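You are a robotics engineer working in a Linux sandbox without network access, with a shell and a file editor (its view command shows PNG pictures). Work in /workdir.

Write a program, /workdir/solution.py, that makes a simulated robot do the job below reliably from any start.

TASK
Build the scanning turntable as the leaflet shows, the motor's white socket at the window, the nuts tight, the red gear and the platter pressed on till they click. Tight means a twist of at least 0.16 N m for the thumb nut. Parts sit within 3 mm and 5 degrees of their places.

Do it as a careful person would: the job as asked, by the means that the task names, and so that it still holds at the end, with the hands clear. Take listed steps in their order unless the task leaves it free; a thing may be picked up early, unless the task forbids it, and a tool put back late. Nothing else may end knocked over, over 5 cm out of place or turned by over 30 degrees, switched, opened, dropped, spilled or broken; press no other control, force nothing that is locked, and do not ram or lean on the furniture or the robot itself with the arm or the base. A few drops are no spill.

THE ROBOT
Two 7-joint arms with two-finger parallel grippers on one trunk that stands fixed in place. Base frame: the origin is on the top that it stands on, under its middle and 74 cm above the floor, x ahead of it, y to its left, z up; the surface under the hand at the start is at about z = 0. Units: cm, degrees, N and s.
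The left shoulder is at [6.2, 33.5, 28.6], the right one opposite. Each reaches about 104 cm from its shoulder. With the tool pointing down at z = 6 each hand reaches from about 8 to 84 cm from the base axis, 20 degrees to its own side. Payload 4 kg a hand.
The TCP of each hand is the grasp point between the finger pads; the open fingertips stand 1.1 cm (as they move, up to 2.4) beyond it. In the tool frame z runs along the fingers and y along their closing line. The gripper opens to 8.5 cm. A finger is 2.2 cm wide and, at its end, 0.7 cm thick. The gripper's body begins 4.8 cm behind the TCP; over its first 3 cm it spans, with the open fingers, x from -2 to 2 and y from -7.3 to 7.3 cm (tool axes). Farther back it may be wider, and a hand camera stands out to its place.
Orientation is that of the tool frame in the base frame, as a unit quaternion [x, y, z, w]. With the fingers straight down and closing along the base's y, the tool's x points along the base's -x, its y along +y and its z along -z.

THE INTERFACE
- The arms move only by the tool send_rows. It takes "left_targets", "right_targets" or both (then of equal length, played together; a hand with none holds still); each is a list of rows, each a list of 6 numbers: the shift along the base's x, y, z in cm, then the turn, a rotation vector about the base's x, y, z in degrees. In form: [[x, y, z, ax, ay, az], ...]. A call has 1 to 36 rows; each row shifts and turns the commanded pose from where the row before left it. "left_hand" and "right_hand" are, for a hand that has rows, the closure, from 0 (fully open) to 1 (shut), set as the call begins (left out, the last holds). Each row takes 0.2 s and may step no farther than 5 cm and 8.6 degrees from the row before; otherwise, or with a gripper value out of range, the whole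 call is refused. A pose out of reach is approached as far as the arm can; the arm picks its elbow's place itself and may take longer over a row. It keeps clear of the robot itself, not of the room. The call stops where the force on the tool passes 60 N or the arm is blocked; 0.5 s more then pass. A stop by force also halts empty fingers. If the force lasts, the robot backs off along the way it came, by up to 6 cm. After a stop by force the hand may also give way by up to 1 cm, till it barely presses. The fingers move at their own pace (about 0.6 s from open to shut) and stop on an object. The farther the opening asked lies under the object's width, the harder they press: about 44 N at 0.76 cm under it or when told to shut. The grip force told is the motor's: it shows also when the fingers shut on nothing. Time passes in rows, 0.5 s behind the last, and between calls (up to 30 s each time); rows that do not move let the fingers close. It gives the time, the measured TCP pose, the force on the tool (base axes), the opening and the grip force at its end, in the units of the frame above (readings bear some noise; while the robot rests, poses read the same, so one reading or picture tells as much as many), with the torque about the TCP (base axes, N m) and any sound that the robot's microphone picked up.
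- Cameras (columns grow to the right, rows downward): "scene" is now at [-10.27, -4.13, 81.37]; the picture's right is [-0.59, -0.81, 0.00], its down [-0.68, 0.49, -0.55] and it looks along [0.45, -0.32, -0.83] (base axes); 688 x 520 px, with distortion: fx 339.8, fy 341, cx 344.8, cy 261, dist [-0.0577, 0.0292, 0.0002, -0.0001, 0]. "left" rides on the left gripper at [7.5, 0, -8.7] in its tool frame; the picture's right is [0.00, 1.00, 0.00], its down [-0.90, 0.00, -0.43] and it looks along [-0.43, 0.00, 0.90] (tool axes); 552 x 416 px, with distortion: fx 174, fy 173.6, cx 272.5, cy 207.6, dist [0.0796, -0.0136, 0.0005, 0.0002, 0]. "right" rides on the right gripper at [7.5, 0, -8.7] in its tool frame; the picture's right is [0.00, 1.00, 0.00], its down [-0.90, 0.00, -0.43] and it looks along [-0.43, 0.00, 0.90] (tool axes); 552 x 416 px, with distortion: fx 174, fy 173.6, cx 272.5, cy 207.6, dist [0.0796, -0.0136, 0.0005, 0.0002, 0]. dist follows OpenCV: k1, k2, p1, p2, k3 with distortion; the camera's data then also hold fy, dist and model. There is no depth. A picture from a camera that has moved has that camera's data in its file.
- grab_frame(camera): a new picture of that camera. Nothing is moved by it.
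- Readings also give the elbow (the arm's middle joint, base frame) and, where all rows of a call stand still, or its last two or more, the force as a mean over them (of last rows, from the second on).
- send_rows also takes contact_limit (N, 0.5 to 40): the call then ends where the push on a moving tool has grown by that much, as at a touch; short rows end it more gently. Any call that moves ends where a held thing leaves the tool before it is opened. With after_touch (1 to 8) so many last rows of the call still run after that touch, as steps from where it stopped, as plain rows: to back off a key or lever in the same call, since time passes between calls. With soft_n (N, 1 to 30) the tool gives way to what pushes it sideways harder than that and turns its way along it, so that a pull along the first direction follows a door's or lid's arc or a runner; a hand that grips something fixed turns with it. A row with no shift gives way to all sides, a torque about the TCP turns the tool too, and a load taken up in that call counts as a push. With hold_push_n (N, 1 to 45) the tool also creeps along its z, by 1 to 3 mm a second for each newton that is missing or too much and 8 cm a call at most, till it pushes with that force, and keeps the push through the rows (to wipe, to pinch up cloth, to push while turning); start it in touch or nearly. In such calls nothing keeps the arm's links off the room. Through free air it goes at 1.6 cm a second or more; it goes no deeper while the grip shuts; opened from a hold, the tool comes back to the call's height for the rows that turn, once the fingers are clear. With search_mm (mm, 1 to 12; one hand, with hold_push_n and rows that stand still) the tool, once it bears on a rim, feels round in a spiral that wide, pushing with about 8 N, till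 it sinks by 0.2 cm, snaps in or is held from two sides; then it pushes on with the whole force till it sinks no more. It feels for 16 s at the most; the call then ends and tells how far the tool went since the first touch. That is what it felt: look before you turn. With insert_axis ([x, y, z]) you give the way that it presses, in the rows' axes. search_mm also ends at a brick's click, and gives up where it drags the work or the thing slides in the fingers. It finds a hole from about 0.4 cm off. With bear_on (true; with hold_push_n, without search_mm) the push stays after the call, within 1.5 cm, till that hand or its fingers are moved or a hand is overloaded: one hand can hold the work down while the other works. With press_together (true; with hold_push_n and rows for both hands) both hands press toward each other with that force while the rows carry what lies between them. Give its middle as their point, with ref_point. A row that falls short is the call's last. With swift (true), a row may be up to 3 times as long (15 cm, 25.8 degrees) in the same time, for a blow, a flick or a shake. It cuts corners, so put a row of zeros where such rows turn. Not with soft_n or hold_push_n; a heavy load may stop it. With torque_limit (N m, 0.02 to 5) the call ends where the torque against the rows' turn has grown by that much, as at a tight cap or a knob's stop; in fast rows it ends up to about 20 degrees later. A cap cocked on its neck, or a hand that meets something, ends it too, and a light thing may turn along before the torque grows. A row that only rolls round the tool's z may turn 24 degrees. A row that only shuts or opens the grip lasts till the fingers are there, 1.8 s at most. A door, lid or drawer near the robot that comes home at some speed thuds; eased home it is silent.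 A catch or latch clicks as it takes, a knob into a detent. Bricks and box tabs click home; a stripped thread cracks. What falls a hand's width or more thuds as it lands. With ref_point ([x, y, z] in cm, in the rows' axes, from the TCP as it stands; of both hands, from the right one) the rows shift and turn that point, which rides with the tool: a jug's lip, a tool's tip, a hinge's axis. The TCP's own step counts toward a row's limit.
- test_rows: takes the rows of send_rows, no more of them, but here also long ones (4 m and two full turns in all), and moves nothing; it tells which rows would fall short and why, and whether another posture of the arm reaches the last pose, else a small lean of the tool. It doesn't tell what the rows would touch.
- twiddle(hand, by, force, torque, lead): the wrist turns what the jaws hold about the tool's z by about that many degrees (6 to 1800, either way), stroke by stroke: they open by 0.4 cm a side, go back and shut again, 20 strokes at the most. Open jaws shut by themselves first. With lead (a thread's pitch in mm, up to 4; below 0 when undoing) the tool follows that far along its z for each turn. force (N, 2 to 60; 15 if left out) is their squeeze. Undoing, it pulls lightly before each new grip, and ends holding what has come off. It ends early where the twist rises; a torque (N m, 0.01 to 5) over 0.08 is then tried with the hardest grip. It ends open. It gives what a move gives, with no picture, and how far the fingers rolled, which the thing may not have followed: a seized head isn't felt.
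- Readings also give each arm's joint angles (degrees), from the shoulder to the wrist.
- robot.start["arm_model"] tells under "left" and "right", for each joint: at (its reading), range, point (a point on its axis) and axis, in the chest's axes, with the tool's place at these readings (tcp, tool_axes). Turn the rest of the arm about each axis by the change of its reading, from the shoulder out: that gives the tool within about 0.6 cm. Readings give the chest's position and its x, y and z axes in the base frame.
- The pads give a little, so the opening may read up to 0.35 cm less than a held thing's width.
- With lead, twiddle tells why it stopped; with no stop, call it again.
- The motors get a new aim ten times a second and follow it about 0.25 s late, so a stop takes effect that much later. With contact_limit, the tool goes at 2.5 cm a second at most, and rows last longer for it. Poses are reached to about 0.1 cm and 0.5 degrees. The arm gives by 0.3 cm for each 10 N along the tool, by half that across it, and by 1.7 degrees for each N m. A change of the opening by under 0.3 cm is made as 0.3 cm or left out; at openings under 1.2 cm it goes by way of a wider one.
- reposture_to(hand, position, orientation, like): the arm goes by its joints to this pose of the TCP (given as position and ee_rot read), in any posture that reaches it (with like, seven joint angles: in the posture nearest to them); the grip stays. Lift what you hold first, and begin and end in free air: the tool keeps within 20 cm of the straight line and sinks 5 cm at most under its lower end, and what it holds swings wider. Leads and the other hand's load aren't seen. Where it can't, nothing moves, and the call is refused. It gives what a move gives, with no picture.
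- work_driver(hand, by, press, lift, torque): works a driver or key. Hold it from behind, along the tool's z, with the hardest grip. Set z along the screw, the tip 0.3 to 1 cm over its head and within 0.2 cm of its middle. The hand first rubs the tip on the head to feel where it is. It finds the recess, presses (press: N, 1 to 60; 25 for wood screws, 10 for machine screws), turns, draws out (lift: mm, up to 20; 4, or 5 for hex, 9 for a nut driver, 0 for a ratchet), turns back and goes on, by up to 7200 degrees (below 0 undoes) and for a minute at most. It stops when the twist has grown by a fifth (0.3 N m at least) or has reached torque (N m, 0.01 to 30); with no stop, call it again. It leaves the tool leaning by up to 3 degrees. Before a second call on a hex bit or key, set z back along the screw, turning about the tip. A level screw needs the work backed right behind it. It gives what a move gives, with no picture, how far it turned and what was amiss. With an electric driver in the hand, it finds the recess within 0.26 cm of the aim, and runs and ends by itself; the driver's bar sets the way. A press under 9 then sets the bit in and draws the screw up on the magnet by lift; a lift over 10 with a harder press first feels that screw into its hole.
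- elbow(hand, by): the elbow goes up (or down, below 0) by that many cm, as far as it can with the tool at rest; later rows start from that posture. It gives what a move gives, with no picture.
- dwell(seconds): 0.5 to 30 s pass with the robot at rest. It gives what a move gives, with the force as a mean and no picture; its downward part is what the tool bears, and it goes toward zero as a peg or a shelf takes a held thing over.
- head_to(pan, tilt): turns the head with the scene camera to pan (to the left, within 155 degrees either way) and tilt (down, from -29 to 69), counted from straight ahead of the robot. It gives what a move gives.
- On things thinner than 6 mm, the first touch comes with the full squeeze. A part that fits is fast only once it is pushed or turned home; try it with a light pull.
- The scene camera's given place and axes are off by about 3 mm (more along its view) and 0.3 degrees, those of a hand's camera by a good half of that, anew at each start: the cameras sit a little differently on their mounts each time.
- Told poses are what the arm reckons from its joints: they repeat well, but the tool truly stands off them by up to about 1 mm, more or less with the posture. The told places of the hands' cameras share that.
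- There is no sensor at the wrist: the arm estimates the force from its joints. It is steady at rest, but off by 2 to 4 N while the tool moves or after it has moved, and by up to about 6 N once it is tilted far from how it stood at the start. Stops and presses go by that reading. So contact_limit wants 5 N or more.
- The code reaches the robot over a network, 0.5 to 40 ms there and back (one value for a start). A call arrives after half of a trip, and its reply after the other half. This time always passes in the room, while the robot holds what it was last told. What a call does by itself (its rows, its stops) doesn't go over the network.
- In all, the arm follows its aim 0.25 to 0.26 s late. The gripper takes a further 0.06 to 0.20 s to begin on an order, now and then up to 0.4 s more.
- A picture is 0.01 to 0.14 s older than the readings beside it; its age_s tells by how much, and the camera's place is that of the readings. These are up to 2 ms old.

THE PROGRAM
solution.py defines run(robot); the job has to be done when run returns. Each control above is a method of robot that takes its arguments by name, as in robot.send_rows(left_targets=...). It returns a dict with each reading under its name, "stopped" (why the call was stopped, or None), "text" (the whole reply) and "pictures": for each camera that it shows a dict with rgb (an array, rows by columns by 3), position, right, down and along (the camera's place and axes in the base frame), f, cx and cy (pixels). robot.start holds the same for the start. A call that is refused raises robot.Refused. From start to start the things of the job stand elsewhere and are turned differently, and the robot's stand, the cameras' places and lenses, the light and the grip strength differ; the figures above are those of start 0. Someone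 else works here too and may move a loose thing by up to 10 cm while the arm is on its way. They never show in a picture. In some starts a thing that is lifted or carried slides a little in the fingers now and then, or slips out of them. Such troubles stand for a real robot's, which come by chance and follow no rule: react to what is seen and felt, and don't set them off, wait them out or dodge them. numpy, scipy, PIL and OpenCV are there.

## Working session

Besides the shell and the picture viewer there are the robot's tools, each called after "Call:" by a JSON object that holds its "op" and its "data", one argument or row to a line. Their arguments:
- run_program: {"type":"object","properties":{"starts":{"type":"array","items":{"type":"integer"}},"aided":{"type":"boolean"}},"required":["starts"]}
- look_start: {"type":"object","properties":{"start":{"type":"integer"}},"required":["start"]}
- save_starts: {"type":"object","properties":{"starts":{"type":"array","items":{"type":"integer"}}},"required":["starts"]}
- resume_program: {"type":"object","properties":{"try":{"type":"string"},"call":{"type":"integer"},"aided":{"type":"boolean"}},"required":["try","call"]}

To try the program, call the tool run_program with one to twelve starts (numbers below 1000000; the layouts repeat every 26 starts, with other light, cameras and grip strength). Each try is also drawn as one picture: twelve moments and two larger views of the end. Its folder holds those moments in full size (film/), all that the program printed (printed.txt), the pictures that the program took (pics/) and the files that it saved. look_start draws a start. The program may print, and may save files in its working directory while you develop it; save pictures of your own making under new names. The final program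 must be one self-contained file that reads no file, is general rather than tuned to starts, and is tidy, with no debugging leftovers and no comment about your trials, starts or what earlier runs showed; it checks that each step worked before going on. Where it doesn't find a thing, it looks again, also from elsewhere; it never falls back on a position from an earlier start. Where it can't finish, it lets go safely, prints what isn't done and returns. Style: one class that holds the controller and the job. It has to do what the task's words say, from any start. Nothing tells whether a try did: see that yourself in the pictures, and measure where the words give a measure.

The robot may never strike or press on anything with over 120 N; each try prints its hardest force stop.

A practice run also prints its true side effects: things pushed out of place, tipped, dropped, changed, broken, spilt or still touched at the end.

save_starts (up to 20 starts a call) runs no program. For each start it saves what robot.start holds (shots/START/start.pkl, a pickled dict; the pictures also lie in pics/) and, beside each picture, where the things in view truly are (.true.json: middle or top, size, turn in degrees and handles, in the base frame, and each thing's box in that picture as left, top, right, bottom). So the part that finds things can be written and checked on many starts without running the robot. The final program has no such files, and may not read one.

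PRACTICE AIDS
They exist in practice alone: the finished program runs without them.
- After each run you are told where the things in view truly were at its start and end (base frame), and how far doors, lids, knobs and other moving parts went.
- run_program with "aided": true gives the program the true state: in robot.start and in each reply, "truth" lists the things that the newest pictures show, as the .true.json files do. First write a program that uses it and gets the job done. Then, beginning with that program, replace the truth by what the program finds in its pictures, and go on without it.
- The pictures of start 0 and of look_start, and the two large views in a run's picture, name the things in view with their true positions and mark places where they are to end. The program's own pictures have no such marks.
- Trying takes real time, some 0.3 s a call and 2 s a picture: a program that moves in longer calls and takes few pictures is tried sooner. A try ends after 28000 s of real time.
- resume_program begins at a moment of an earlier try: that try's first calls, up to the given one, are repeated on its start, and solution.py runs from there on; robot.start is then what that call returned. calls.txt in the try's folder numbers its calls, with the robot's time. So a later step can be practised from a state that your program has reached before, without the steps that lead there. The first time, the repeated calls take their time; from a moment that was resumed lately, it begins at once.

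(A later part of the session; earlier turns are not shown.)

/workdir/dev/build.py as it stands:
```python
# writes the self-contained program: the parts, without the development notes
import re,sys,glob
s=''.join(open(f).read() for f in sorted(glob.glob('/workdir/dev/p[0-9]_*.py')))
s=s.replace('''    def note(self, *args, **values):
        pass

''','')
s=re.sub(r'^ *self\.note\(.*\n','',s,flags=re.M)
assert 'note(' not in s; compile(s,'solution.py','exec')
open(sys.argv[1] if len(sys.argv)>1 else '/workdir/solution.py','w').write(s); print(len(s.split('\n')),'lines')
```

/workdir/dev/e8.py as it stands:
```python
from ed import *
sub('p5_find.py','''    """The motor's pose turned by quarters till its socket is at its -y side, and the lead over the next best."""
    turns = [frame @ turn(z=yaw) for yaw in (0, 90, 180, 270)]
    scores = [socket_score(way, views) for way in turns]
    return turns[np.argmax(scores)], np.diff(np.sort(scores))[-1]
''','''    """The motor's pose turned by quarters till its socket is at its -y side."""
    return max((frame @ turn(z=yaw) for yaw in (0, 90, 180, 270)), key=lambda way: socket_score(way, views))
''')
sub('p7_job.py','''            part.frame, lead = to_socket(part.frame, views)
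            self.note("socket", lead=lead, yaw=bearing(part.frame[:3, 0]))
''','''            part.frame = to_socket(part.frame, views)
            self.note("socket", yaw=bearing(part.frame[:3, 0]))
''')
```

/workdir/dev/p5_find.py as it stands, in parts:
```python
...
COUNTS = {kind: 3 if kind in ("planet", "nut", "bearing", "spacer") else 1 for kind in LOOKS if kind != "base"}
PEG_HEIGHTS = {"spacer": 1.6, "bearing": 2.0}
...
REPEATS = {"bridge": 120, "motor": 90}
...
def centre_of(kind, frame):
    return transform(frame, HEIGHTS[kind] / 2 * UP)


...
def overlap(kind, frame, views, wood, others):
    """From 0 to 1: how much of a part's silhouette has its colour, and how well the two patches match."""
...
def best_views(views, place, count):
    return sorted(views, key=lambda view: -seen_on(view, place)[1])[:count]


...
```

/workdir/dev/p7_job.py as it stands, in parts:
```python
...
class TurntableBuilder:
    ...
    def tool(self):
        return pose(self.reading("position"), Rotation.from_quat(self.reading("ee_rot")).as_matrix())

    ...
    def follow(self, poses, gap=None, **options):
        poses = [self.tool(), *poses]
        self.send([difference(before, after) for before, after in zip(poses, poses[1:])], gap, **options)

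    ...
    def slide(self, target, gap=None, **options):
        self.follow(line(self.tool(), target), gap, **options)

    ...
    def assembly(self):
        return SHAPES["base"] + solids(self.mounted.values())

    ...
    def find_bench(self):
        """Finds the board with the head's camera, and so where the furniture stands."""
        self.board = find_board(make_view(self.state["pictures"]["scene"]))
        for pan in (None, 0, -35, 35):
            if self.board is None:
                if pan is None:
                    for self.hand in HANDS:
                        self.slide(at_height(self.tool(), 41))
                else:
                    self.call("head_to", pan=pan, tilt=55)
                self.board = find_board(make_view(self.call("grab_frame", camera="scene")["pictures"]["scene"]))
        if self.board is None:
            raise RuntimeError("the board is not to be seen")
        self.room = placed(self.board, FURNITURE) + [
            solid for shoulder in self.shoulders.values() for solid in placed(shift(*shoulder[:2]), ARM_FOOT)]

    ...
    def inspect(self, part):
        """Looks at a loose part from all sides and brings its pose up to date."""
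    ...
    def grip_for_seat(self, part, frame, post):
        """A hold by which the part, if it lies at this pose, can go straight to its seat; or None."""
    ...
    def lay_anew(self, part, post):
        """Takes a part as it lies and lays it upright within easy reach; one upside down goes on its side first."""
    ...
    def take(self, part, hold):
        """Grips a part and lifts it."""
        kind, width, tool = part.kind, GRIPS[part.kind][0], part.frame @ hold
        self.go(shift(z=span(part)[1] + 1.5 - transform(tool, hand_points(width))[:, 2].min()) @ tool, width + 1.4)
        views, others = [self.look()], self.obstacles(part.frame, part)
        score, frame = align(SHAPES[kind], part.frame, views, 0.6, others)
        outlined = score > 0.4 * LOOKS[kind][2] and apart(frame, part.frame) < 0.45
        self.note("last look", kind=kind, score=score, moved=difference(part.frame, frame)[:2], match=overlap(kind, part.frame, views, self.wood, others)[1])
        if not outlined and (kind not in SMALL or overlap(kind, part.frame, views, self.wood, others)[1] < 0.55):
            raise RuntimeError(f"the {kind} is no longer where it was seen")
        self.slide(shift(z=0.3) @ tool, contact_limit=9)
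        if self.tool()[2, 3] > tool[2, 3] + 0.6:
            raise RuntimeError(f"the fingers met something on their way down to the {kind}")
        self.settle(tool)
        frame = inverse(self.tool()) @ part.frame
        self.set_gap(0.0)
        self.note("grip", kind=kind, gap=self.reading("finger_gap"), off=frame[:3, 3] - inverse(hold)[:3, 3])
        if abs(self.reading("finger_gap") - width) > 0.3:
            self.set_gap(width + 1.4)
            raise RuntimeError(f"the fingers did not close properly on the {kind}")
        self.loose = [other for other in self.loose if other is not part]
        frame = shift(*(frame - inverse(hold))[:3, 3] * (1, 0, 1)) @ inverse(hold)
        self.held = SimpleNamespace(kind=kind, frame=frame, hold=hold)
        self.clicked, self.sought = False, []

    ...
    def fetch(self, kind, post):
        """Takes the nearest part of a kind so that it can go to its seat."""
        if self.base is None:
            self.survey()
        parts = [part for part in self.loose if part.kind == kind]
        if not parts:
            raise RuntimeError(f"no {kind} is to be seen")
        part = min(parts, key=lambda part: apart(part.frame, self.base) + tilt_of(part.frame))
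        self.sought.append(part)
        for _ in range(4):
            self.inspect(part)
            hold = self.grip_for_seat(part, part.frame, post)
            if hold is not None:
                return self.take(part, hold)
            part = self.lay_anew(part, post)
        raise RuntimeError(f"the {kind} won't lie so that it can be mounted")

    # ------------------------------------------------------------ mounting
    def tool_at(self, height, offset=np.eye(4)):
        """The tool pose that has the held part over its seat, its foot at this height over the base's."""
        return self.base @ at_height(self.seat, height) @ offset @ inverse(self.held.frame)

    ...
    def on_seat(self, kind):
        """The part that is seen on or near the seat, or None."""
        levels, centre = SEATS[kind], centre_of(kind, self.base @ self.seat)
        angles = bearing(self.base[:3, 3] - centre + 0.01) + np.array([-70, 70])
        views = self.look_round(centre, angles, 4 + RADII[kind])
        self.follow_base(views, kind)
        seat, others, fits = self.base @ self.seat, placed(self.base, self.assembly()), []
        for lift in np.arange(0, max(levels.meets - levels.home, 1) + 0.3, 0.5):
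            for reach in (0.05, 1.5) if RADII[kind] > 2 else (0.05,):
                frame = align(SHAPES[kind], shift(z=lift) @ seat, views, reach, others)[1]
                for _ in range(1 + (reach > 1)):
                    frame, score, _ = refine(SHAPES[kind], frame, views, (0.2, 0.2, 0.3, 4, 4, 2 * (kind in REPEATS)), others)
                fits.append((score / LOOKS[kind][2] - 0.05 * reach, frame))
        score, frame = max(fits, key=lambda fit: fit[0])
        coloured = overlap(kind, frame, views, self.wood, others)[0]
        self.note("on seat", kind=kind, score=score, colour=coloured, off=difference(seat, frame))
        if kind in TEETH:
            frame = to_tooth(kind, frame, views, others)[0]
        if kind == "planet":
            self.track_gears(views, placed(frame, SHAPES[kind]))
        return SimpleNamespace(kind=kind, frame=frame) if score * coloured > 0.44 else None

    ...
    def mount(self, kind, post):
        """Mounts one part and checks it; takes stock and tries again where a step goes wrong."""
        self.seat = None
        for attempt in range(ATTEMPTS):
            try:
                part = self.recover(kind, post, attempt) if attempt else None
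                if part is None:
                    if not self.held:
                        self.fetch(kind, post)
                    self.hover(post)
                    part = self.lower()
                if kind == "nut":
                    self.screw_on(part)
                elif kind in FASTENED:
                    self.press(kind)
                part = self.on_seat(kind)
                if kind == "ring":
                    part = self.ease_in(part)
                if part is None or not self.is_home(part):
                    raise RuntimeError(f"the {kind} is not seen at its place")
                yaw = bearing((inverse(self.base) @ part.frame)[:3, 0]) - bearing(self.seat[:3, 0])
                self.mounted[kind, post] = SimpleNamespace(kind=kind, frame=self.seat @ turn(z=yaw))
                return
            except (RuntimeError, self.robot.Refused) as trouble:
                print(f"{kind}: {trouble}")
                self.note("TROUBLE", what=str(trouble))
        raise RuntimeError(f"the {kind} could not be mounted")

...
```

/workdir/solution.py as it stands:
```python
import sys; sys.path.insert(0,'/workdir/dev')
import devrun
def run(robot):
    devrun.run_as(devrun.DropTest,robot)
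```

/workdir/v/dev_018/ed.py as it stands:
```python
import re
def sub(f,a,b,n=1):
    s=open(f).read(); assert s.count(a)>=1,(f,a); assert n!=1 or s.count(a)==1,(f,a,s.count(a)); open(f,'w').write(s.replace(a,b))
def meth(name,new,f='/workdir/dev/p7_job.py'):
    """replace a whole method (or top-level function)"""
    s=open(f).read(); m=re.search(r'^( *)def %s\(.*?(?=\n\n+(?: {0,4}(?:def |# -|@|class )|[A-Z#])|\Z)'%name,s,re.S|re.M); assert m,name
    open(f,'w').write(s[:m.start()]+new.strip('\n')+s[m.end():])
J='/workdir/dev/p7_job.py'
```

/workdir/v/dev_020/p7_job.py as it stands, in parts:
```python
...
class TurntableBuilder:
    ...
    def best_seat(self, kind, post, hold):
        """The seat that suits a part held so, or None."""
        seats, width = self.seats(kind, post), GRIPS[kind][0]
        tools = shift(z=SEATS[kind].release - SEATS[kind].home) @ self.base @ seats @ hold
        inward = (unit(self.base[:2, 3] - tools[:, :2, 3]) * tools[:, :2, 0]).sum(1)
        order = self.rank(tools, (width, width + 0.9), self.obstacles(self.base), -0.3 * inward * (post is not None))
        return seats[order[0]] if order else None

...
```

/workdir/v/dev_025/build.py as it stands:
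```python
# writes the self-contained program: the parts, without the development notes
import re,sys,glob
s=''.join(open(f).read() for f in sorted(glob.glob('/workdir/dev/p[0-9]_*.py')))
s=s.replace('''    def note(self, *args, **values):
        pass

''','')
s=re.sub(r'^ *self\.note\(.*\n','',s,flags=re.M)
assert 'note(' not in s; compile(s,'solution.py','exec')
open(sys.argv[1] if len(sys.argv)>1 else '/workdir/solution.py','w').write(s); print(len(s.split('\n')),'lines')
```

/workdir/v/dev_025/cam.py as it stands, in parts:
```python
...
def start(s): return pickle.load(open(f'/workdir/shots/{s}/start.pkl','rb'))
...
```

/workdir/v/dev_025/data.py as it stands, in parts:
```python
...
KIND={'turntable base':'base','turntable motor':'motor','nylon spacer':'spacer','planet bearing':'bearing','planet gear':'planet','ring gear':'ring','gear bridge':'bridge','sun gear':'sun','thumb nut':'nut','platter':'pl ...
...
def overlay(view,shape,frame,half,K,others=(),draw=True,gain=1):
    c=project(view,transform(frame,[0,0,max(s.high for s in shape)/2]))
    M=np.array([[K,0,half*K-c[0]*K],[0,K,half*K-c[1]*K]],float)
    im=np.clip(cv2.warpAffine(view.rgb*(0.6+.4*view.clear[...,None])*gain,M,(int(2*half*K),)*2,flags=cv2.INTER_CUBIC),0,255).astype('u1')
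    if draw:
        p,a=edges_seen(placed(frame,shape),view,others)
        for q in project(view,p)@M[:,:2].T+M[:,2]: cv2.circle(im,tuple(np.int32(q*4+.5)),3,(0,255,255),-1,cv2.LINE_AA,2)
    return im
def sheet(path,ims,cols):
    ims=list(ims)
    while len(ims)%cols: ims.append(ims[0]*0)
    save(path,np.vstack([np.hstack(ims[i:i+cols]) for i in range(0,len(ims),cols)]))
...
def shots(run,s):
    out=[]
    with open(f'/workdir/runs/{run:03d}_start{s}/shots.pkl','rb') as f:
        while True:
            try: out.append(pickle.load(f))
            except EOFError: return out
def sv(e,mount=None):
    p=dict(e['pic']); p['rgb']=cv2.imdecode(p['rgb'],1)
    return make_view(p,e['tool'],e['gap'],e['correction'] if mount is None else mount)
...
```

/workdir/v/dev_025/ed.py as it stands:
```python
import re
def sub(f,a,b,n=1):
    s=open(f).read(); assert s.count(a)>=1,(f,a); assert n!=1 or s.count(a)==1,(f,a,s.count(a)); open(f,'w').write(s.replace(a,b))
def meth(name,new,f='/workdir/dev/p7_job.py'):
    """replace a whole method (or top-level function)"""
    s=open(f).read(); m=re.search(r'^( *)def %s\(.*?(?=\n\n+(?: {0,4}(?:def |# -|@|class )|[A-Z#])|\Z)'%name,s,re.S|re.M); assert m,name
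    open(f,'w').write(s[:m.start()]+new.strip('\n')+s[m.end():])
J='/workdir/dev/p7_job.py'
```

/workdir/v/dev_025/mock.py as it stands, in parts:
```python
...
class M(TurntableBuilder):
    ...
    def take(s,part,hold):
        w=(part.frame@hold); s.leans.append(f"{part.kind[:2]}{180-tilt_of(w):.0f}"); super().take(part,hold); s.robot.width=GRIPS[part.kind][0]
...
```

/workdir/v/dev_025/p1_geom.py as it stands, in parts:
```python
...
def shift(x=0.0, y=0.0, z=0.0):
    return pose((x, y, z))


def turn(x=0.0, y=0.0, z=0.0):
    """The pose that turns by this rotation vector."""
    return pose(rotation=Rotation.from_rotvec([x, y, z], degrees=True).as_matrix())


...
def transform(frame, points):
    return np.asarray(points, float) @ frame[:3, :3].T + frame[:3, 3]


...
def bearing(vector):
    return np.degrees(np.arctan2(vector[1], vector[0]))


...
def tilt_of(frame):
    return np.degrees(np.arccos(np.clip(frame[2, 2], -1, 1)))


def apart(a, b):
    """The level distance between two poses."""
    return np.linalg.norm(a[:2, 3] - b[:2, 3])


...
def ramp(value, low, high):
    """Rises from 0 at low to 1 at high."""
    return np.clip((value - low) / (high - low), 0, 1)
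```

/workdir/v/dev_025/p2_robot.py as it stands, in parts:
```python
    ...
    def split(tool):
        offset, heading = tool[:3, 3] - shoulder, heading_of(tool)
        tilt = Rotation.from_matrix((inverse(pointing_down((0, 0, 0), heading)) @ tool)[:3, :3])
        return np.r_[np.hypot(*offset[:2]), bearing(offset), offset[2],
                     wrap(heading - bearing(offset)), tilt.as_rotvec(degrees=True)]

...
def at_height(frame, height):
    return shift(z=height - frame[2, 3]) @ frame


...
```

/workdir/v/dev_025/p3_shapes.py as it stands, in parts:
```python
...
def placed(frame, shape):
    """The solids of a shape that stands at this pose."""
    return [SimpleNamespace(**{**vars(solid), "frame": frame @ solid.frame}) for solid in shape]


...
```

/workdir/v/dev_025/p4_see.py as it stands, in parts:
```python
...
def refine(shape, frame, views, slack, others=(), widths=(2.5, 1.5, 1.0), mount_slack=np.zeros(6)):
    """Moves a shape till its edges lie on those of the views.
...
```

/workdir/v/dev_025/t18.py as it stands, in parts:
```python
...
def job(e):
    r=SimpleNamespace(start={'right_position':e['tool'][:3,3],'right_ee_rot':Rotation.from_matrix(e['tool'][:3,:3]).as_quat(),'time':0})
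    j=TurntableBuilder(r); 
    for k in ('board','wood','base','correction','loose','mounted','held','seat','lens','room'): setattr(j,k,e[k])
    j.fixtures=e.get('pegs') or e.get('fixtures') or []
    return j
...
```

```bash
cd /workdir/dev; python e8.py; cat data.py | head -40; cat > t42.py <<'EOF'
# inspect() offline on recorded views, against truth
from t18 import *
import sys,itertools,copy
for a in sys.argv[1:]:
    run,s=map(int,a.split(':')); A=shots(run,s); out=[]; n=0; t0=time.time()
    i=0
    while i<len(A):
        e=A[i]
        if 'inspect' not in e['who']: i+=1; continue
        j=job(e); j.held=None
        kind=next(k for k in SEATS for p in (range(3) if COUNTS[k]==3 else [None]) if (k,p) not in j.mounted)
        m=4 if kind=='motor' else 3; G=A[i:i+m]; i+=m
        if not all('inspect' in g['who'] for g in G): continue
        parts=[p for p in j.loose if p.kind==kind]
        if not parts: continue
        part=min(parts,key=lambda p:apart(p.frame,j.base)+tilt_of(p.frame))
        j.look_round=lambda *a:[sv(g) for g in G]; N={}; j.note=lambda t,**k:N.setdefault(t,k)
        n+=1
        try: j.inspect(part)
        except RuntimeError as x: out.append(f'{kind} FAIL'); continue
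        T=[t for g in G for t in g['truth'] or [] if KIND[t['name']]==kind]
        if not T: continue
        t=min(T,key=lambda t:np.linalg.norm(t['centre']-centre_of(kind,part.frame))); d=np.linalg.norm((t['centre']-centre_of(kind,part.frame))[:2])
        if kind=='motor' or d>.2+.9*(kind=='bridge') or N['inspect']['score']<.7 or abs(t['tilt']-tilt_of(part.frame))>5:
            out.append(f"{kind} d{d:.2f} s{N['inspect']['score']:.2f} c{N['inspect']['colour']:.2f} t{tilt_of(part.frame):.0f}/{t['tilt']}"+(f" yaw {bearing(part.frame[:3,0]):.0f}/{t.get('yaw')}" if kind=='motor' else ''))
    print(a,n,f'{time.time()-t0:.0f}s',' | '.join(out),flush=True)
EOF
timeout 500 python t42.py 25:156 25:157 25:158 25:162 2>&1 | tail; cat /tmp/t19.out
```

```text
from lib import *
STARTS=[29,34,47,32,38,44,46,45]
def data(s,run='015'):
    d=pickle.load(open(f'/workdir/runs/{run}_start{s}/log.pkl','rb'))
    files=[f for f in sorted(glob.glob(f'/workdir/runs/{run}_start{s}/pics/*_right.png')) if '/000_' not in f]
    assert len(files)==len(d['log'])
    for f,e in zip(files,d['log']): e['file']=f
    return d
def picture(path):
    p=json.load(open(path[:-4]+'.json')); p['rgb']=cv2.imread(path)[:,:,::-1]; return p
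def view_of(e,mount=np.eye(4)): return make_view(picture(e['file']),e['tool'],e['gap'],mount)
KIND={'turntable base':'base','turntable motor':'motor','nylon spacer':'spacer','planet bearing':'bearing','planet gear':'planet','ring gear':'ring','gear bridge':'bridge','sun gear':'sun','thumb nut':'nut','platter':'platter','turntable platter':'platter'}
def true_pose(t):
    k=KIND[t['name']]; T=shift(*t['centre'][:2],t['foot_top_z'][0])@turn(z=t['yaw'])
    if k=='motor': T=T@shift(y=.3)
    if k=='bridge': T=T@shift(y=-.94)
    return T
def overlay(view,shape,frame,half,K,others=(),draw=True,gain=1):
    c=project(view,transform(frame,[0,0,max(s.high for s in shape)/2]))
    M=np.array([[K,0,half*K-c[0]*K],[0,K,half*K-c[1]*K]],float)
    im=np.clip(cv2.warpAffine(view.rgb*(0.6+.4*view.clear[...,None])*gain,M,(int(2*half*K),)*2,flags=cv2.INTER_CUBIC),0,255).astype('u1')
    if draw:
        p,a=edges_seen(placed(frame,shape),view,others)
        for q in project(view,p)@M[:,:2].T+M[:,2]: cv2.circle(im,tuple(np.int32(q*4+.5)),3,(0,255,255),-1,cv2.LINE_AA,2)
    return im
def sheet(path,ims,cols):
    ims=list(ims)
    while len(ims)%cols: ims.append(ims[0]*0)
    save(path,np.vstack([np.hstack(ims[i:i+cols]) for i in range(0,len(ims),cols)]))
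def label(im,t):
    im=np.ascontiguousarray(im); cv2.putText(im,t,(3,14),0,.45,(255,0,255),1,cv2.LINE_AA); return im
def shots(run,s):
    out=[]
    with open(f'/workdir/runs/{run:03d}_start{s}/shots.pkl','rb') as f:
        while True:
            try: out.append(pickle.load(f))
            except EOFError: return out
def sv(e,mount=None):
    p=dict(e['pic']); p['rgb']=cv2.imdecode(p['rgb'],1)
    return make_view(p,e['tool'],e['gap'],e['correction'] if mount is None else mount)
25:156 18 23s motor d0.28 s1.12 c0.99 t0/0 yaw 90/90.0 | nut d19.19 s1.14 c0.99 t0/0
25:157 18 21s motor d0.41 s1.08 c0.63 t0/0 yaw -108/-108.0 | nut d17.89 s1.10 c0.80 t26/0
25:158 17 21s motor d0.19 s1.18 c0.98 t0/0 yaw -179/-179.0 | nut d18.27 s1.08 c0.97 t0/0
25:162 22 28s motor d0.35 s0.86 c0.98 t0/0 yaw -7/-8.0 | nut d21.74 s0.59 c0.83 t40/0 | nut d17.34 s0.61 c0.72 t90/0 | nut d15.23 s1.12 c0.98 t0/0
25:156 17 22s 
25:157 17 22s 
25:158 17 20s 
25:162 17 23s xnut 0.84/0.61/0.70 t90 [ 41. -23.] | nut 0.71/0.57/0.89 t90 [  4. -15.]
25:164 17 24s nut 0.70/0.59/0.91 t91 [ -3. -15.]
```

```bash
cd /workdir/dev; python build.py /tmp/sol.py; cat > lint.py <<'EOF'
import ast,sys,re
src=open(sys.argv[1]).read(); tree=ast.parse(src)
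for f in ast.walk(tree):
    if isinstance(f,ast.FunctionDef):
        st={n.id for n in ast.walk(f) if isinstance(n,ast.Name) and isinstance(n.ctx,ast.Store)}|{a.arg for a in f.args.args}
        ld={n.id for n in ast.walk(f) if isinstance(n,ast.Name) and isinstance(n.ctx,ast.Load)}
        u=st-ld-{'_','self'}
        if u: print(f.name,'unused',u)
        if len(re.findall(r'\b%s\b'%f.name,src))<2 and f.name!='__init__': print('never called',f.name)
for n in tree.body:
    if isinstance(n,ast.Assign):
        for t in ast.walk(n.targets[0]):
            if isinstance(t,ast.Name) and len(re.findall(r'\b%s\b'%t.id,src))<2: print('unused const',t.id)
for i,l in enumerate(src.split('\n')):
    if len(l)>120: print('long',i+1,len(l))
EOF
python lint.py /tmp/sol.py; cat mockall.sh; cat /tmp/t19.out; grep -n "#" /tmp/sol.py | grep -v -- "-----" | cut -c1-170 | head -60
```

```text
1610 lines
long 703 126
long 1031 122
long 1120 121
long 1123 124
long 1209 123
long 1257 121
long 1387 122
long 1516 126
long 1604 122
(timeout 550 python3 mock.py $(seq 0 2 25) > ../v/m1.txt 2>&1 &); timeout 550 python3 mock.py $(seq 1 2 25) > ../v/m2.txt 2>&1; while pgrep -f mock.py >/dev/null; do sleep 1; done
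cat ../v/m1.txt ../v/m2.txt | grep -v 'is built' | grep -v TROUBLE | sed 's/Not mounted.*//; s/way=//; s/\.00//g' | cut -c1-170 | awk '/^layout/{printf "\n%s:",$2; next} /relay/{printf " R(%s %s)",$1,$3; next} {printf " %s",$0}' | tr -s ' ' | cut -c1-220
25:156 17 22s 
25:157 17 22s 
25:158 17 20s 
25:162 17 23s xnut 0.84/0.61/0.70 t90 [ 41. -23.] | nut 0.71/0.57/0.89 t90 [  4. -15.]
25:164 17 24s nut 0.70/0.59/0.91 t91 [ -3. -15.]
25:168 17 24s 
11:# Lengths are in cm, angles in degrees, forces in N. A pose is a 4 x 4 matrix.
489:# Each kind's colour beside the board's wood, as ranges of chroma(); the band of its top, as two radii
490:# and a height, that has this colour; and the support that its edges get where it is well seen.
505:LABEL = [prism(oblong(6.2, 1.5), 0, 3, at=(26.5, 12.9, 0))]  # on the board, as pale as the parts on the pegs
592:        body = shift(z=1.2 * (kind == "motor"))  # the shaft is too thin to show in a patch of colour
640:    chosen = [start for index, start in enumerate(starts)  # the best of all, and the best two of each way of lying
681:# Each gear's teeth: their number, a circle that runs through them, and how their colour is mixed.
762:# Each kind's width between the pads; the fingertips' height over its foot; the directions, in its own
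763:# frame, that the pads' faces may run in; and how far from its axis they pinch, along and across these.
776:# In the leaflet's order, as heights of a kind's foot over the base's: where it sits in the end, where
777:# it may first meet something, below which it has surely entered, and where the hand lets go of it.
778:# Last, the step by which it may be turned on its seat.
795:TIGHT = 0.28  # N m as the arm reads it, which leaves room for the reading's error
797:STROKES = np.arange(1, 25)  # the rows of a wiggle, and how it swells and dies down over them
800:# What stands round the board, in its frame: the leaflet on its stand, and the screen behind that.
857:        self.lens = None                  # the camera's told pose in the tool frame
858:        self.correction = np.eye(4)       # its true pose in the told one
860:        self.room = []                    # the solids of the furniture and of the robot's own feet
861:        self.fixtures = []                # those of the pegs, and of whatever else was met on the board
862:        self.loose = []                   # parts that lie about, posed in the robot's frame
863:        self.sought = []                  # those that the hand has gone for in vain since its last grip
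864:        self.mounted = {}                 # parts by (kind, post), posed in the base's frame
865:        self.held = None                  # the part in the hand, posed in the tool frame
866:        self.seat = None                  # where the part was last taken to, in the base's frame
867:        self.clicked = False              # whether it has been heard to click home
868:        self.ceiling = BOARD_TOP + HEIGHTS["base"]  # the height of the highest thing on the board
1040:        time.sleep(0.25)  # a picture is older than its readings, so the arm has to be at rest before
1493:        run = np.clip(nut.frame[2, 3] - seat[2], 0, THREAD_RUN)  # how far it has yet to go
```

```bash
cd /workdir/dev; for n in 703 1031 1120 1123 1209 1257 1387 1516 1604; do sed -n ${n}p /tmp/sol.py; done; cat > t43.py <<'EOF'
from t18 import *
A=shots(25,162); e=A[14]; p=transform(e['board'],(41,-23,-0.5))
vs=best_views([sv(x,e['correction']) for x in A[:10]],p,3)
sheet('o.png',[overlay(v,SHAPES['nut'],shift(*p),60,3,draw=False) for v in vs],3)
print(p,{t['name'] for x in A[:10] for t in x['truth'] or []})
EOF
python t43.py; cat /tmp/t19.out
```

```text
    return refine(SHAPES["board"], max(starts, key=lambda start: start[0])[1], views, (1, 1, 0, 0, 0, 2), widths=(4, 3, 2))[0]
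        costs = costs + 30 * (ramp(abs(x / z), 0.9, 1.4) + ramp(y / z, -0.8, -1.2) + ramp(y / z, 0.1, 0.5)) + 99 * (z < 0)
                known += sorted(found, key=lambda part: sum(apart(part.frame, place) < 2 for place in vain) // 2)[:count]
            self.fixtures = [solid for part in self.loose if part.kind in PEG_HEIGHTS and part.frame[2, 3] > BOARD_TOP + 0.2
        """The seat that suits a part held so, or None: on a post with the camera over the base, else between the posts."""
                return all(self.grip_for_seat(part, shift(*miss * inward) @ goal, post) is not None for miss in (0.5, 0))
        self.follow([self.tool_at(height, shift(*circle) @ turn(z=yaw)) for circle, yaw in zip(circles, yaws)], **options)
                    frame, score, _ = refine(SHAPES[kind], frame, views, (0.2, 0.2, 0.3, 4, 4, 2 * (kind in REPEATS)), others)
            print(f"Stopped: {trouble}. Not mounted: {', '.join(step[0] for step in steps if step not in self.mounted)}.")
[ 86.04571851 -41.89589082   0.7       ] {'gear bridge', 'planet gear', 'sun gear', 'thumb nut', 'turntable motor', 'ring gear', 'planet bearing', 'nylon spacer', 'turntable base'}
25:156 17 22s 
25:157 17 22s 
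25:158 17 20s 
25:162 17 23s xnut 0.84/0.61/0.70 t90 [ 41. -23.] | nut 0.71/0.57/0.89 t90 [  4. -15.]
25:164 17 24s nut 0.70/0.59/0.91 t91 [ -3. -15.]
25:168 17 24s 
```

View /workdir/dev/o.png

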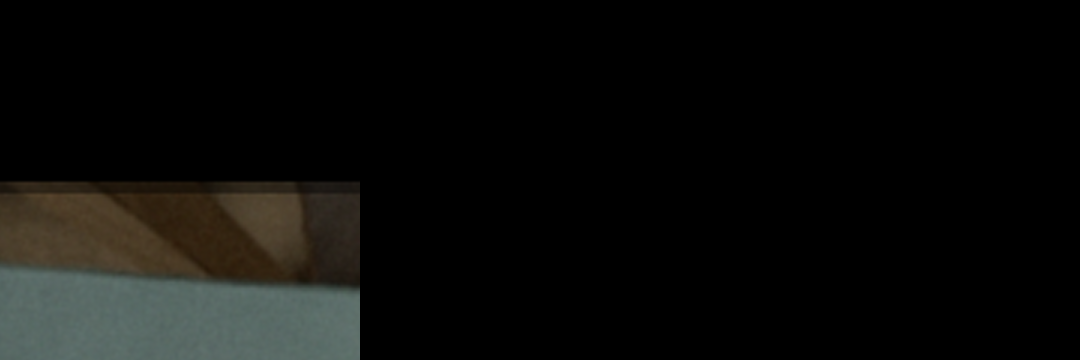

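```bash
cd /workdir/dev; cat > e9.py <<'EOF'
from ed import *
sub('p5_find.py','''    return refine(SHAPES["board"], max(starts, key=lambda start: start[0])[1], views, (1, 1, 0, 0, 0, 2), widths=(4, 3, 2))[0]
''','''    frame = max(starts, key=lambda start: start[0])[1]
    return refine(SHAPES["board"], frame, views, (1, 1, 0, 0, 0, 2), widths=(4, 3, 2))[0]
''')
sub(J,'''        costs = costs + 30 * (ramp(abs(x / z), 0.9, 1.4) + ramp(y / z, -0.8, -1.2) + ramp(y / z, 0.1, 0.5)) + 99 * (z < 0)
''','''        out_of_view = ramp(abs(x / z), 0.9, 1.4) + ramp(y / z, -0.8, -1.2) + ramp(y / z, 0.1, 0.5)
        costs = costs + 30 * out_of_view + 99 * (z < 0)
''')
sub(J,'''                known += sorted(found, key=lambda part: sum(apart(part.frame, place) < 2 for place in vain) // 2)[:count]
''','''                found.sort(key=lambda part: sum(apart(part.frame, place) < 2 for place in vain) // 2)
                known += found[:count]
''')
sub(J,'''            self.fixtures = [solid for part in self.loose if part.kind in PEG_HEIGHTS and part.frame[2, 3] > BOARD_TOP + 0.2
                             for solid in placed(shift(*part.frame[:2, 3], BOARD_TOP), PEG)]
''','''            pegged = [part for part in self.loose if part.kind in PEG_HEIGHTS and part.frame[2, 3] > BOARD_TOP + 0.2]
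            self.fixtures = [solid for part in pegged for solid in placed(shift(*part.frame[:2, 3], BOARD_TOP), PEG)]
''')
sub(J,'''        """The seat that suits a part held so, or None: on a post with the camera over the base, else between the posts."""
''','''        """The seat that suits a part held so, or None.

        At a post the camera should be over the base; elsewhere the fingers should be between the posts.
        """
''')
sub(J,'''                return all(self.grip_for_seat(part, shift(*miss * inward) @ goal, post) is not None for miss in (0.5, 0))
''','''                return all(self.grip_for_seat(part, frame, post) is not None
                           for frame in (shift(*0.5 * inward) @ goal, goal))
''')
sub(J,'''        self.follow([self.tool_at(height, shift(*circle) @ turn(z=yaw)) for circle, yaw in zip(circles, yaws)], **options)
''','''        offsets = [shift(*circle) @ turn(z=yaw) for circle, yaw in zip(circles, yaws)]
        self.follow([self.tool_at(height, offset) for offset in offsets], **options)
''')
sub(J,'''                    frame, score, _ = refine(SHAPES[kind], frame, views, (0.2, 0.2, 0.3, 4, 4, 2 * (kind in REPEATS)), others)
''','''                    frame, score, _ = refine(SHAPES[kind], frame, views, slack, others)
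''')
sub(J,'''        seat, others, fits = self.base @ self.seat, placed(self.base, self.assembly()), []
''','''        seat, others, fits = self.base @ self.seat, placed(self.base, self.assembly()), []
        slack = (0.2, 0.2, 0.3, 4, 4, 2 * (kind in REPEATS))
''')
sub(J,'''            print(f"Stopped: {trouble}. Not mounted: {', '.join(step[0] for step in steps if step not in self.mounted)}.")
''','''            missing = [kind for kind, post in steps if (kind, post) not in self.mounted]
            print(f"Stopped: {trouble}. Not mounted: {', '.join(missing)}.")
''')
sub(J,'''            hold = self.grip_for_seat(part, part.frame, post)
            self.take(part, hold) if hold is not None else self.lay_anew(part, post)
''','''            hold = self.grip_for_seat(part, part.frame, post)
            if hold is None:
                self.lay_anew(part, post)
            else:
                self.take(part, hold)
''')
sub(J,'''                    for self.hand in HANDS:
                        self.slide(at_height(self.tool(), 41))
''','''                    for hand in HANDS:
                        self.hand = hand
                        self.slide(at_height(self.tool(), 41))
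''')
sub(J,'''                self.mounted[kind, post] = SimpleNamespace(kind=kind, frame=self.seat @ turn(z=yaw))
''','''                self.mounted[kind, post] = SimpleNamespace(kind=kind, frame=self.seat @ turn(z=yaw))
                print(f"{kind}: mounted")
''')
EOF
python e9.py && python build.py /tmp/sol.py && python lint.py /tmp/sol.py; cat /tmp/t19.out | tail -2; timeout 300 python mock.py 3 10 2>&1 | grep -v mounted | cut -c1-150 | tail; timeout 100 python t19.py 25:175
```

```text
1625 lines
25:168 17 24s 
25:170 17 29s nut 0.64/0.58/0.91 t88 [  9. -15.] | spac 0.90/0.79/0.70 t0 [12. -0.]
  File "/workdir/dev/mock.py", line 68, in take
    w=(part.frame@hold); s.leans.append(f"{part.kind[:2]}{180-tilt_of(w):.0f}"); super().take(part,hold); s.robot.width=GRIPS[part.kind][0]
                                                                                 ~~~~~~~~~~~~^^^^^^^^^^^
  File "/workdir/dev/p7_job.py", line 450, in take
    self.note("last look", kind=kind, score=score, moved=difference(part.frame, frame)[:2], match=overlap(kind, part.frame, views, self.wood, others)[
                                                                                                  ~~~~~~~^^^^^^^^^^^^^^^^^^^^^^^^^^^^^^^^^^^^^^^^^^^^
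  File "/workdir/dev/p5_find.py", line 127, in overlap
    points = grid(pose(centre_of(kind, frame), view.pose[:3, :3]), 1.2 * size, 1.2 * size, size / 12)
                                               ^^^^^^^^^
AttributeError: 'NoneType' object has no attribute 'pose'
25:175 17 28s 
```

```bash
cd /workdir/dev; python - <<'EOF'
from ed import *
sub(J,", match=overlap(kind, part.frame, views, self.wood, others)[1])",")")
EOF
timeout 300 python mock.py 3 10 2>&1 | grep -v mounted | cut -c1-150 | tail -6; python build.py && python lint.py ../solution.py; mkdir -p ../v/dev_027 && cp p[0-9]_*.py ../solution.py ../v/dev_027/; cd ..; python -c "import solution"
```

```text
    nut relay way=[-54.00 0.35 0.00] pick=[44.88 -36.79 2.84 yaw-90.5 tilt144] put=[49.65 -32.52 3.79 yaw30.0 tilt126]
The turntable is built.
   pl12 pl8 ri12 nu36 274s cpu8
layout 10
The turntable is built.
   pl12 pl6 ri18 262s cpu8
1625 lines
```

Call:
{"op": "run_program", "data": {
  "starts": [1000,1001,1002,1003]
}}

```text
start 1000: the program ran to its end; ended at 1638 s after 950 calls; force stops 0; side effects: none; picture: runs/027_start1000/film.png
truly, at the start (base frame, cm): turntable base middle [36.9, -6.5, 5.6], turned 137.0 degrees; turntable motor middle [54.0, -6.1, 4.3], turned -133.0 degrees; nylon spacer middle [36.0, 10.8, 2.1], turned 137.0 degrees; planet bearing middle [32.2, 14.5, 2.4], turned 137.0 degrees; planet gear middle [23.4, 25.9, 1.8], turned 124.0 degrees; nylon spacer middle [32.7, 7.3, 2.1], turned 137.0 degrees; planet bearing middle [28.9, 11.0, 2.4], turned 137.0 degrees; planet gear middle [19.6, 16.9, 1.8], turned -138.0 degrees; nylon spacer middle [29.4, 3.8, 2.1], turned 137.0 degrees; planet bearing middle [25.6, 7.5, 2.4], turned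 137.0 degrees; planet gear middle [15.7, 7.5, 1.8], turned 137.0 degrees; ring gear middle [61.7, -17.7, 2.3], turned 137.0 degrees; gear bridge middle [21.2, -2.2, 1.9], turned -140.0 degrees; sun gear middle [49.3, -10.5, 2.6], turned 137.0 degrees; thumb nut middle [53.8, 1.8, 0.7], turned -90.0 degrees; thumb nut middle [47.1, 7.3, 1.0], turned 0.0 degrees
truly, at the end (base frame, cm): turntable base middle [36.7, -6.6, 5.6], turned 136.0 degrees; turntable motor middle [36.9, -6.3, 5.5], turned 136.0 degrees; nylon spacer middle [35.7, -3.0, 6.2], turned 26.0 degrees; planet bearing middle [35.7, -2.9, 7.1], turned 17.0 degrees; planet gear middle [35.7, -3.0, 7.3], turned -33.0 degrees; nylon spacer middle [40.4, -7.5, 6.2], turned -132.0 degrees; planet bearing middle [40.4, -7.5, 7.0], turned -132.0 degrees; planet gear middle [40.3, -7.5, 7.3], turned -55.0 degrees; nylon spacer middle [34.1, -9.3, 6.2], turned 114.0 degrees; planet bearing middle [34.1, -9.3, 7.0], turned 107.0 degrees; planet gear middle [34.1, -9.2, 7.3], turned 106.0 degrees; ring gear middle [36.7, -6.6, 7.7], turned 155.0 degrees; gear bridge middle [37.6, -6.8, 8.1], turned -104.0 degrees; sun gear middle [36.7, -6.5, 7.8], turned 152.0 degrees; thumb nut middle [34.1, -9.3, 9.5], turned -82.0 degrees; thumb nut middle [40.4, -7.5, 9.5], turned 50.0 degrees
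motor: mounted
sun: mounted
spacer: mounted
spacer: mounted
spacer: mounted
bearing: mounted
bearing: mounted
bearing: mounted
planet: mounted
planet: mounted
planet: mounted
ring: mounted
bridge: mounted
nut: the nut slipped out of the fingers
nut: mounted
nut: mounted
nut: the fingers did not close properly on the nut
nut: something is in the way of laying the nut down
nut: it found no way there; nothing moved
nut: mounted
platter: mounted
The turntable is built.

start 1001: the program ran to its end; ended at 1494 s after 817 calls; force stops 0; side effects: none; picture: runs/027_start1001/film.png
truly, at the start (base frame, cm): turntable base middle [45.0, -17.1, 5.6], turned 0.0 degrees; turntable motor middle [32.8, -29.1, 4.3], turned 90.0 degrees; nylon spacer middle [57.5, -29.1, 2.1], turned 0.0 degrees; planet bearing middle [62.8, -29.1, 2.4], turned 0.0 degrees; planet gear middle [74.1, -33.0, 1.8], turned 164.0 degrees; nylon spacer middle [57.5, -24.3, 2.1], turned 0.0 degrees; planet bearing middle [62.8, -24.3, 2.4], turned 0.0 degrees; planet gear middle [70.0, -20.9, 1.8], turned 0.0 degrees; nylon spacer middle [57.5, -19.5, 2.1], turned 0.0 degrees; planet bearing middle [62.8, -19.5, 2.4], turned 0.0 degrees; planet gear middle [77.6, -14.8, 1.8], turned -19.0 degrees; ring gear middle [19.3, -25.9, 2.3], turned 0.0 degrees; gear bridge middle [64.5, -10.4, 1.9], turned -129.0 degrees; sun gear middle [33.2, -22.6, 2.6], turned 0.0 degrees; thumb nut middle [39.0, -28.5, 1.9], turned -29.0 degrees; thumb nut middle [45.0, -30.1, 1.9], turned 0.0 degrees
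truly, at the end (base frame, cm): turntable base middle [44.8, -17.0, 5.6], turned -4.0 degrees; turntable motor middle [44.8, -17.3, 5.5], turned -4.0 degrees; nylon spacer middle [47.9, -19.1, 6.2], turned 126.0 degrees; planet bearing middle [47.9, -19.0, 7.0], turned 114.0 degrees; planet gear middle [41.5, -18.6, 7.3], turned 176.0 degrees; nylon spacer middle [41.4, -18.6, 6.2], turned -3.0 degrees; planet bearing middle [41.5, -18.6, 7.0], turned -3.0 degrees; planet gear middle [45.1, -13.2, 7.3], turned -103.0 degrees; nylon spacer middle [45.1, -13.3, 6.2], turned -105.0 degrees; planet bearing middle [45.1, -13.2, 7.0], turned -123.0 degrees; planet gear middle [47.9, -19.1, 7.3], turned -63.0 degrees; ring gear middle [44.9, -17.0, 7.7], turned 26.0 degrees; gear bridge middle [45.6, -17.5, 8.0], turned -124.0 degrees; sun gear middle [44.8, -17.0, 7.8], turned -7.0 degrees; thumb nut middle [45.1, -13.2, 9.5], turned -120.0 degrees; thumb nut middle [41.4, -18.6, 9.5], turned -29.0 degrees
motor: mounted
sun: mounted
spacer: mounted
spacer: mounted
spacer: mounted
bearing: mounted
bearing: mounted
bearing: mounted
planet: mounted
planet: mounted
planet: mounted
ring: mounted
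bridge: mounted
nut: mounted
nut: mounted
nut: mounted
platter: mounted
The turntable is built.

start 1002: the program ran to its end; ended at 1572 s after 874 calls; force stops 0; side effects: none; picture: runs/027_start1002/film.png
truly, at the start (base frame, cm): turntable base middle [45.0, -17.1, 5.6], turned 0.0 degrees; turntable motor middle [31.2, -32.4, 4.3], turned 154.0 degrees; nylon spacer middle [57.5, -29.1, 2.1], turned 0.0 degrees; planet bearing middle [62.8, -29.1, 2.4], turned 0.0 degrees; planet gear middle [78.8, -30.9, 1.5], turned -3.0 degrees; nylon spacer middle [57.5, -24.3, 2.1], turned 0.0 degrees; planet bearing middle [62.8, -24.3, 2.4], turned 0.0 degrees; planet gear middle [70.0, -20.9, 1.8], turned 0.0 degrees; nylon spacer middle [57.5, -19.5, 2.1], turned 0.0 degrees; planet bearing middle [62.8, -19.5, 2.4], turned 0.0 degrees; planet gear middle [77.3, -11.5, 1.8], turned 129.0 degrees; ring gear middle [19.3, -25.9, 2.3], turned 0.0 degrees; gear bridge middle [59.4, -10.1, 1.9], turned 179.0 degrees; sun gear middle [30.7, -22.4, 2.6], turned -55.0 degrees; thumb nut middle [37.3, -34.1, 1.0], turned -162.0 degrees; thumb nut middle [44.3, -32.3, 1.9], turned 70.0 degrees
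truly, at the end (base frame, cm): turntable base middle [44.8, -17.0, 5.6], turned 0.0 degrees; turntable motor middle [44.8, -17.3, 5.5], turned 1.0 degrees; nylon spacer middle [48.1, -18.9, 6.2], turned 121.0 degrees; planet bearing middle [48.1, -18.9, 7.0], turned -16.0 degrees; planet gear middle [48.1, -18.9, 7.3], turned 140.0 degrees; nylon spacer middle [41.6, -18.9, 6.2], turned 2.0 degrees; planet bearing middle [41.6, -18.9, 7.0], turned -1.0 degrees; planet gear middle [44.8, -13.3, 7.3], turned -100.0 degrees; nylon spacer middle [44.8, -13.3, 6.2], turned -106.0 degrees; planet bearing middle [44.8, -13.2, 7.0], turned -106.0 degrees; planet gear middle [41.6, -18.9, 7.3], turned 141.0 degrees; ring gear middle [44.9, -17.0, 7.7], turned 31.0 degrees; gear bridge middle [44.0, -17.5, 8.0], turned 120.0 degrees; sun gear middle [44.8, -17.0, 7.8], turned -59.0 degrees; thumb nut middle [41.6, -18.9, 9.5], turned -50.0 degrees; thumb nut middle [44.8, -13.3, 9.5], turned 18.0 degrees
motor: mounted
sun: the sun had to feel its way, and wants a look before it is fastened
sun: mounted
spacer: mounted
spacer: mounted
spacer: mounted
bearing: mounted
bearing: mounted
bearing: mounted
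planet: mounted
planet: mounted
planet: mounted
ring: mounted
bridge: mounted
nut: mounted
nut: mounted
nut: mounted
platter: mounted
The turntable is built.

start 1003: the program ran to its end; ended at 1817 s after 1078 calls; force stops 0; side effects: none; picture: runs/027_start1003/film.png
truly, at the start (base frame, cm): turntable base middle [45.8, -11.8, 5.6], turned -87.0 degrees; turntable motor middle [30.6, -29.7, 4.3], turned 92.0 degrees; nylon spacer middle [57.7, -30.1, 2.1], turned -1.0 degrees; planet bearing middle [63.0, -30.2, 2.4], turned -1.0 degrees; planet gear middle [71.1, -33.9, 1.8], turned -37.0 degrees; nylon spacer middle [57.7, -25.3, 2.1], turned -1.0 degrees; planet bearing middle [63.0, -25.4, 2.4], turned -1.0 degrees; planet gear middle [71.6, -21.9, 1.8], turned 30.0 degrees; nylon spacer middle [57.8, -20.5, 2.1], turned -1.0 degrees; planet bearing middle [63.1, -20.6, 2.4], turned -1.0 degrees; planet gear middle [70.3, -8.3, 1.8], turned 26.0 degrees; ring gear middle [19.5, -26.4, 2.3], turned -1.0 degrees; gear bridge middle [60.4, -12.0, 1.9], turned -1.0 degrees; sun gear middle [33.5, -23.3, 2.6], turned -1.0 degrees; thumb nut middle [34.8, -35.2, 0.7], turned -79.0 degrees; thumb nut middle [40.1, -31.0, 1.9], turned -3.0 degrees
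truly, at the end (base frame, cm): turntable base middle [46.0, -11.9, 5.6], turned -85.0 degrees; turntable motor middle [45.8, -11.9, 5.5], turned -85.0 degrees; nylon spacer middle [44.4, -15.3, 6.2], turned 40.0 degrees; planet bearing middle [44.3, -15.3, 7.0], turned 65.0 degrees; planet gear middle [44.3, -15.3, 7.3], turned 6.0 degrees; nylon spacer middle [43.9, -8.9, 6.2], turned -54.0 degrees; planet bearing middle [43.8, -8.9, 7.0], turned -82.0 degrees; planet gear middle [43.8, -8.9, 7.3], turned -23.0 degrees; nylon spacer middle [49.7, -11.6, 6.2], turned -11.0 degrees; planet bearing middle [49.7, -11.6, 7.0], turned -11.0 degrees; planet gear middle [49.7, -11.7, 7.3], turned 127.0 degrees; ring gear middle [46.0, -11.9, 7.7], turned -52.0 degrees; gear bridge middle [45.4, -11.2, 8.0], turned 35.0 degrees; sun gear middle [46.1, -11.9, 7.8], turned 10.0 degrees; thumb nut middle [44.4, -15.3, 9.5], turned 46.0 degrees; thumb nut middle [49.7, -11.6, 9.5], turned 35.0 degrees
motor: mounted
sun: mounted
spacer: mounted
spacer: mounted
spacer: mounted
bearing: mounted
bearing: mounted
bearing: mounted
planet: the planet slipped out of the fingers
planet: mounted
planet: mounted
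planet: mounted
ring: the ring slipped out of the fingers
ring: mounted
bridge: mounted
nut: the nut won't come tight
nut: mounted
nut: mounted
nut: the nut slipped out of the fingers
nut: the nut won't come tight
nut: mounted
platter: the platter is no longer where it was seen
platter: mounted
The turntable is built.
```

```bash
cd /workdir; cmp solution.py v/dev_027/solution.py && echo same; ls runs/027_start1003 runs/027_start1003/film; grep -n -i "twiddle\|heard\|snap" runs/027_start1003/calls.txt | cut -c1-220 | head -40
```

```text
same
runs/027_start1003:
calls.txt
film
film.png
pics
printed.txt
solution.py

runs/027_start1003/film:
00_0s.png
01_42s.png
02_132s.png
03_184s.png
04_257s.png
05_395s.png
06_553s.png
07_842s.png
08_1020s.png
09_1250s.png
10_1559s.png
11_1817s.png
741:741 968.4 s twiddle
746:746 992.9 s twiddle
751:751 997.8 s twiddle
756:756 1002.9 s twiddle
761:761 1007.8 s twiddle
766:766 1012.7 s twiddle
776:776 1088.1 s twiddle
781:781 1141.2 s twiddle
833:833 1250.3 s twiddle
838:838 1323.2 s twiddle
843:843 1373.3 s twiddle
943:943 1559.2 s twiddle
948:948 1564.8 s twiddle
953:953 1569.7 s twiddle
958:958 1574.6 s twiddle
963:963 1579.7 s twiddle
968:968 1584.6 s twiddle
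980:980 1658.1 s twiddle
985:985 1713.2 s twiddle
```

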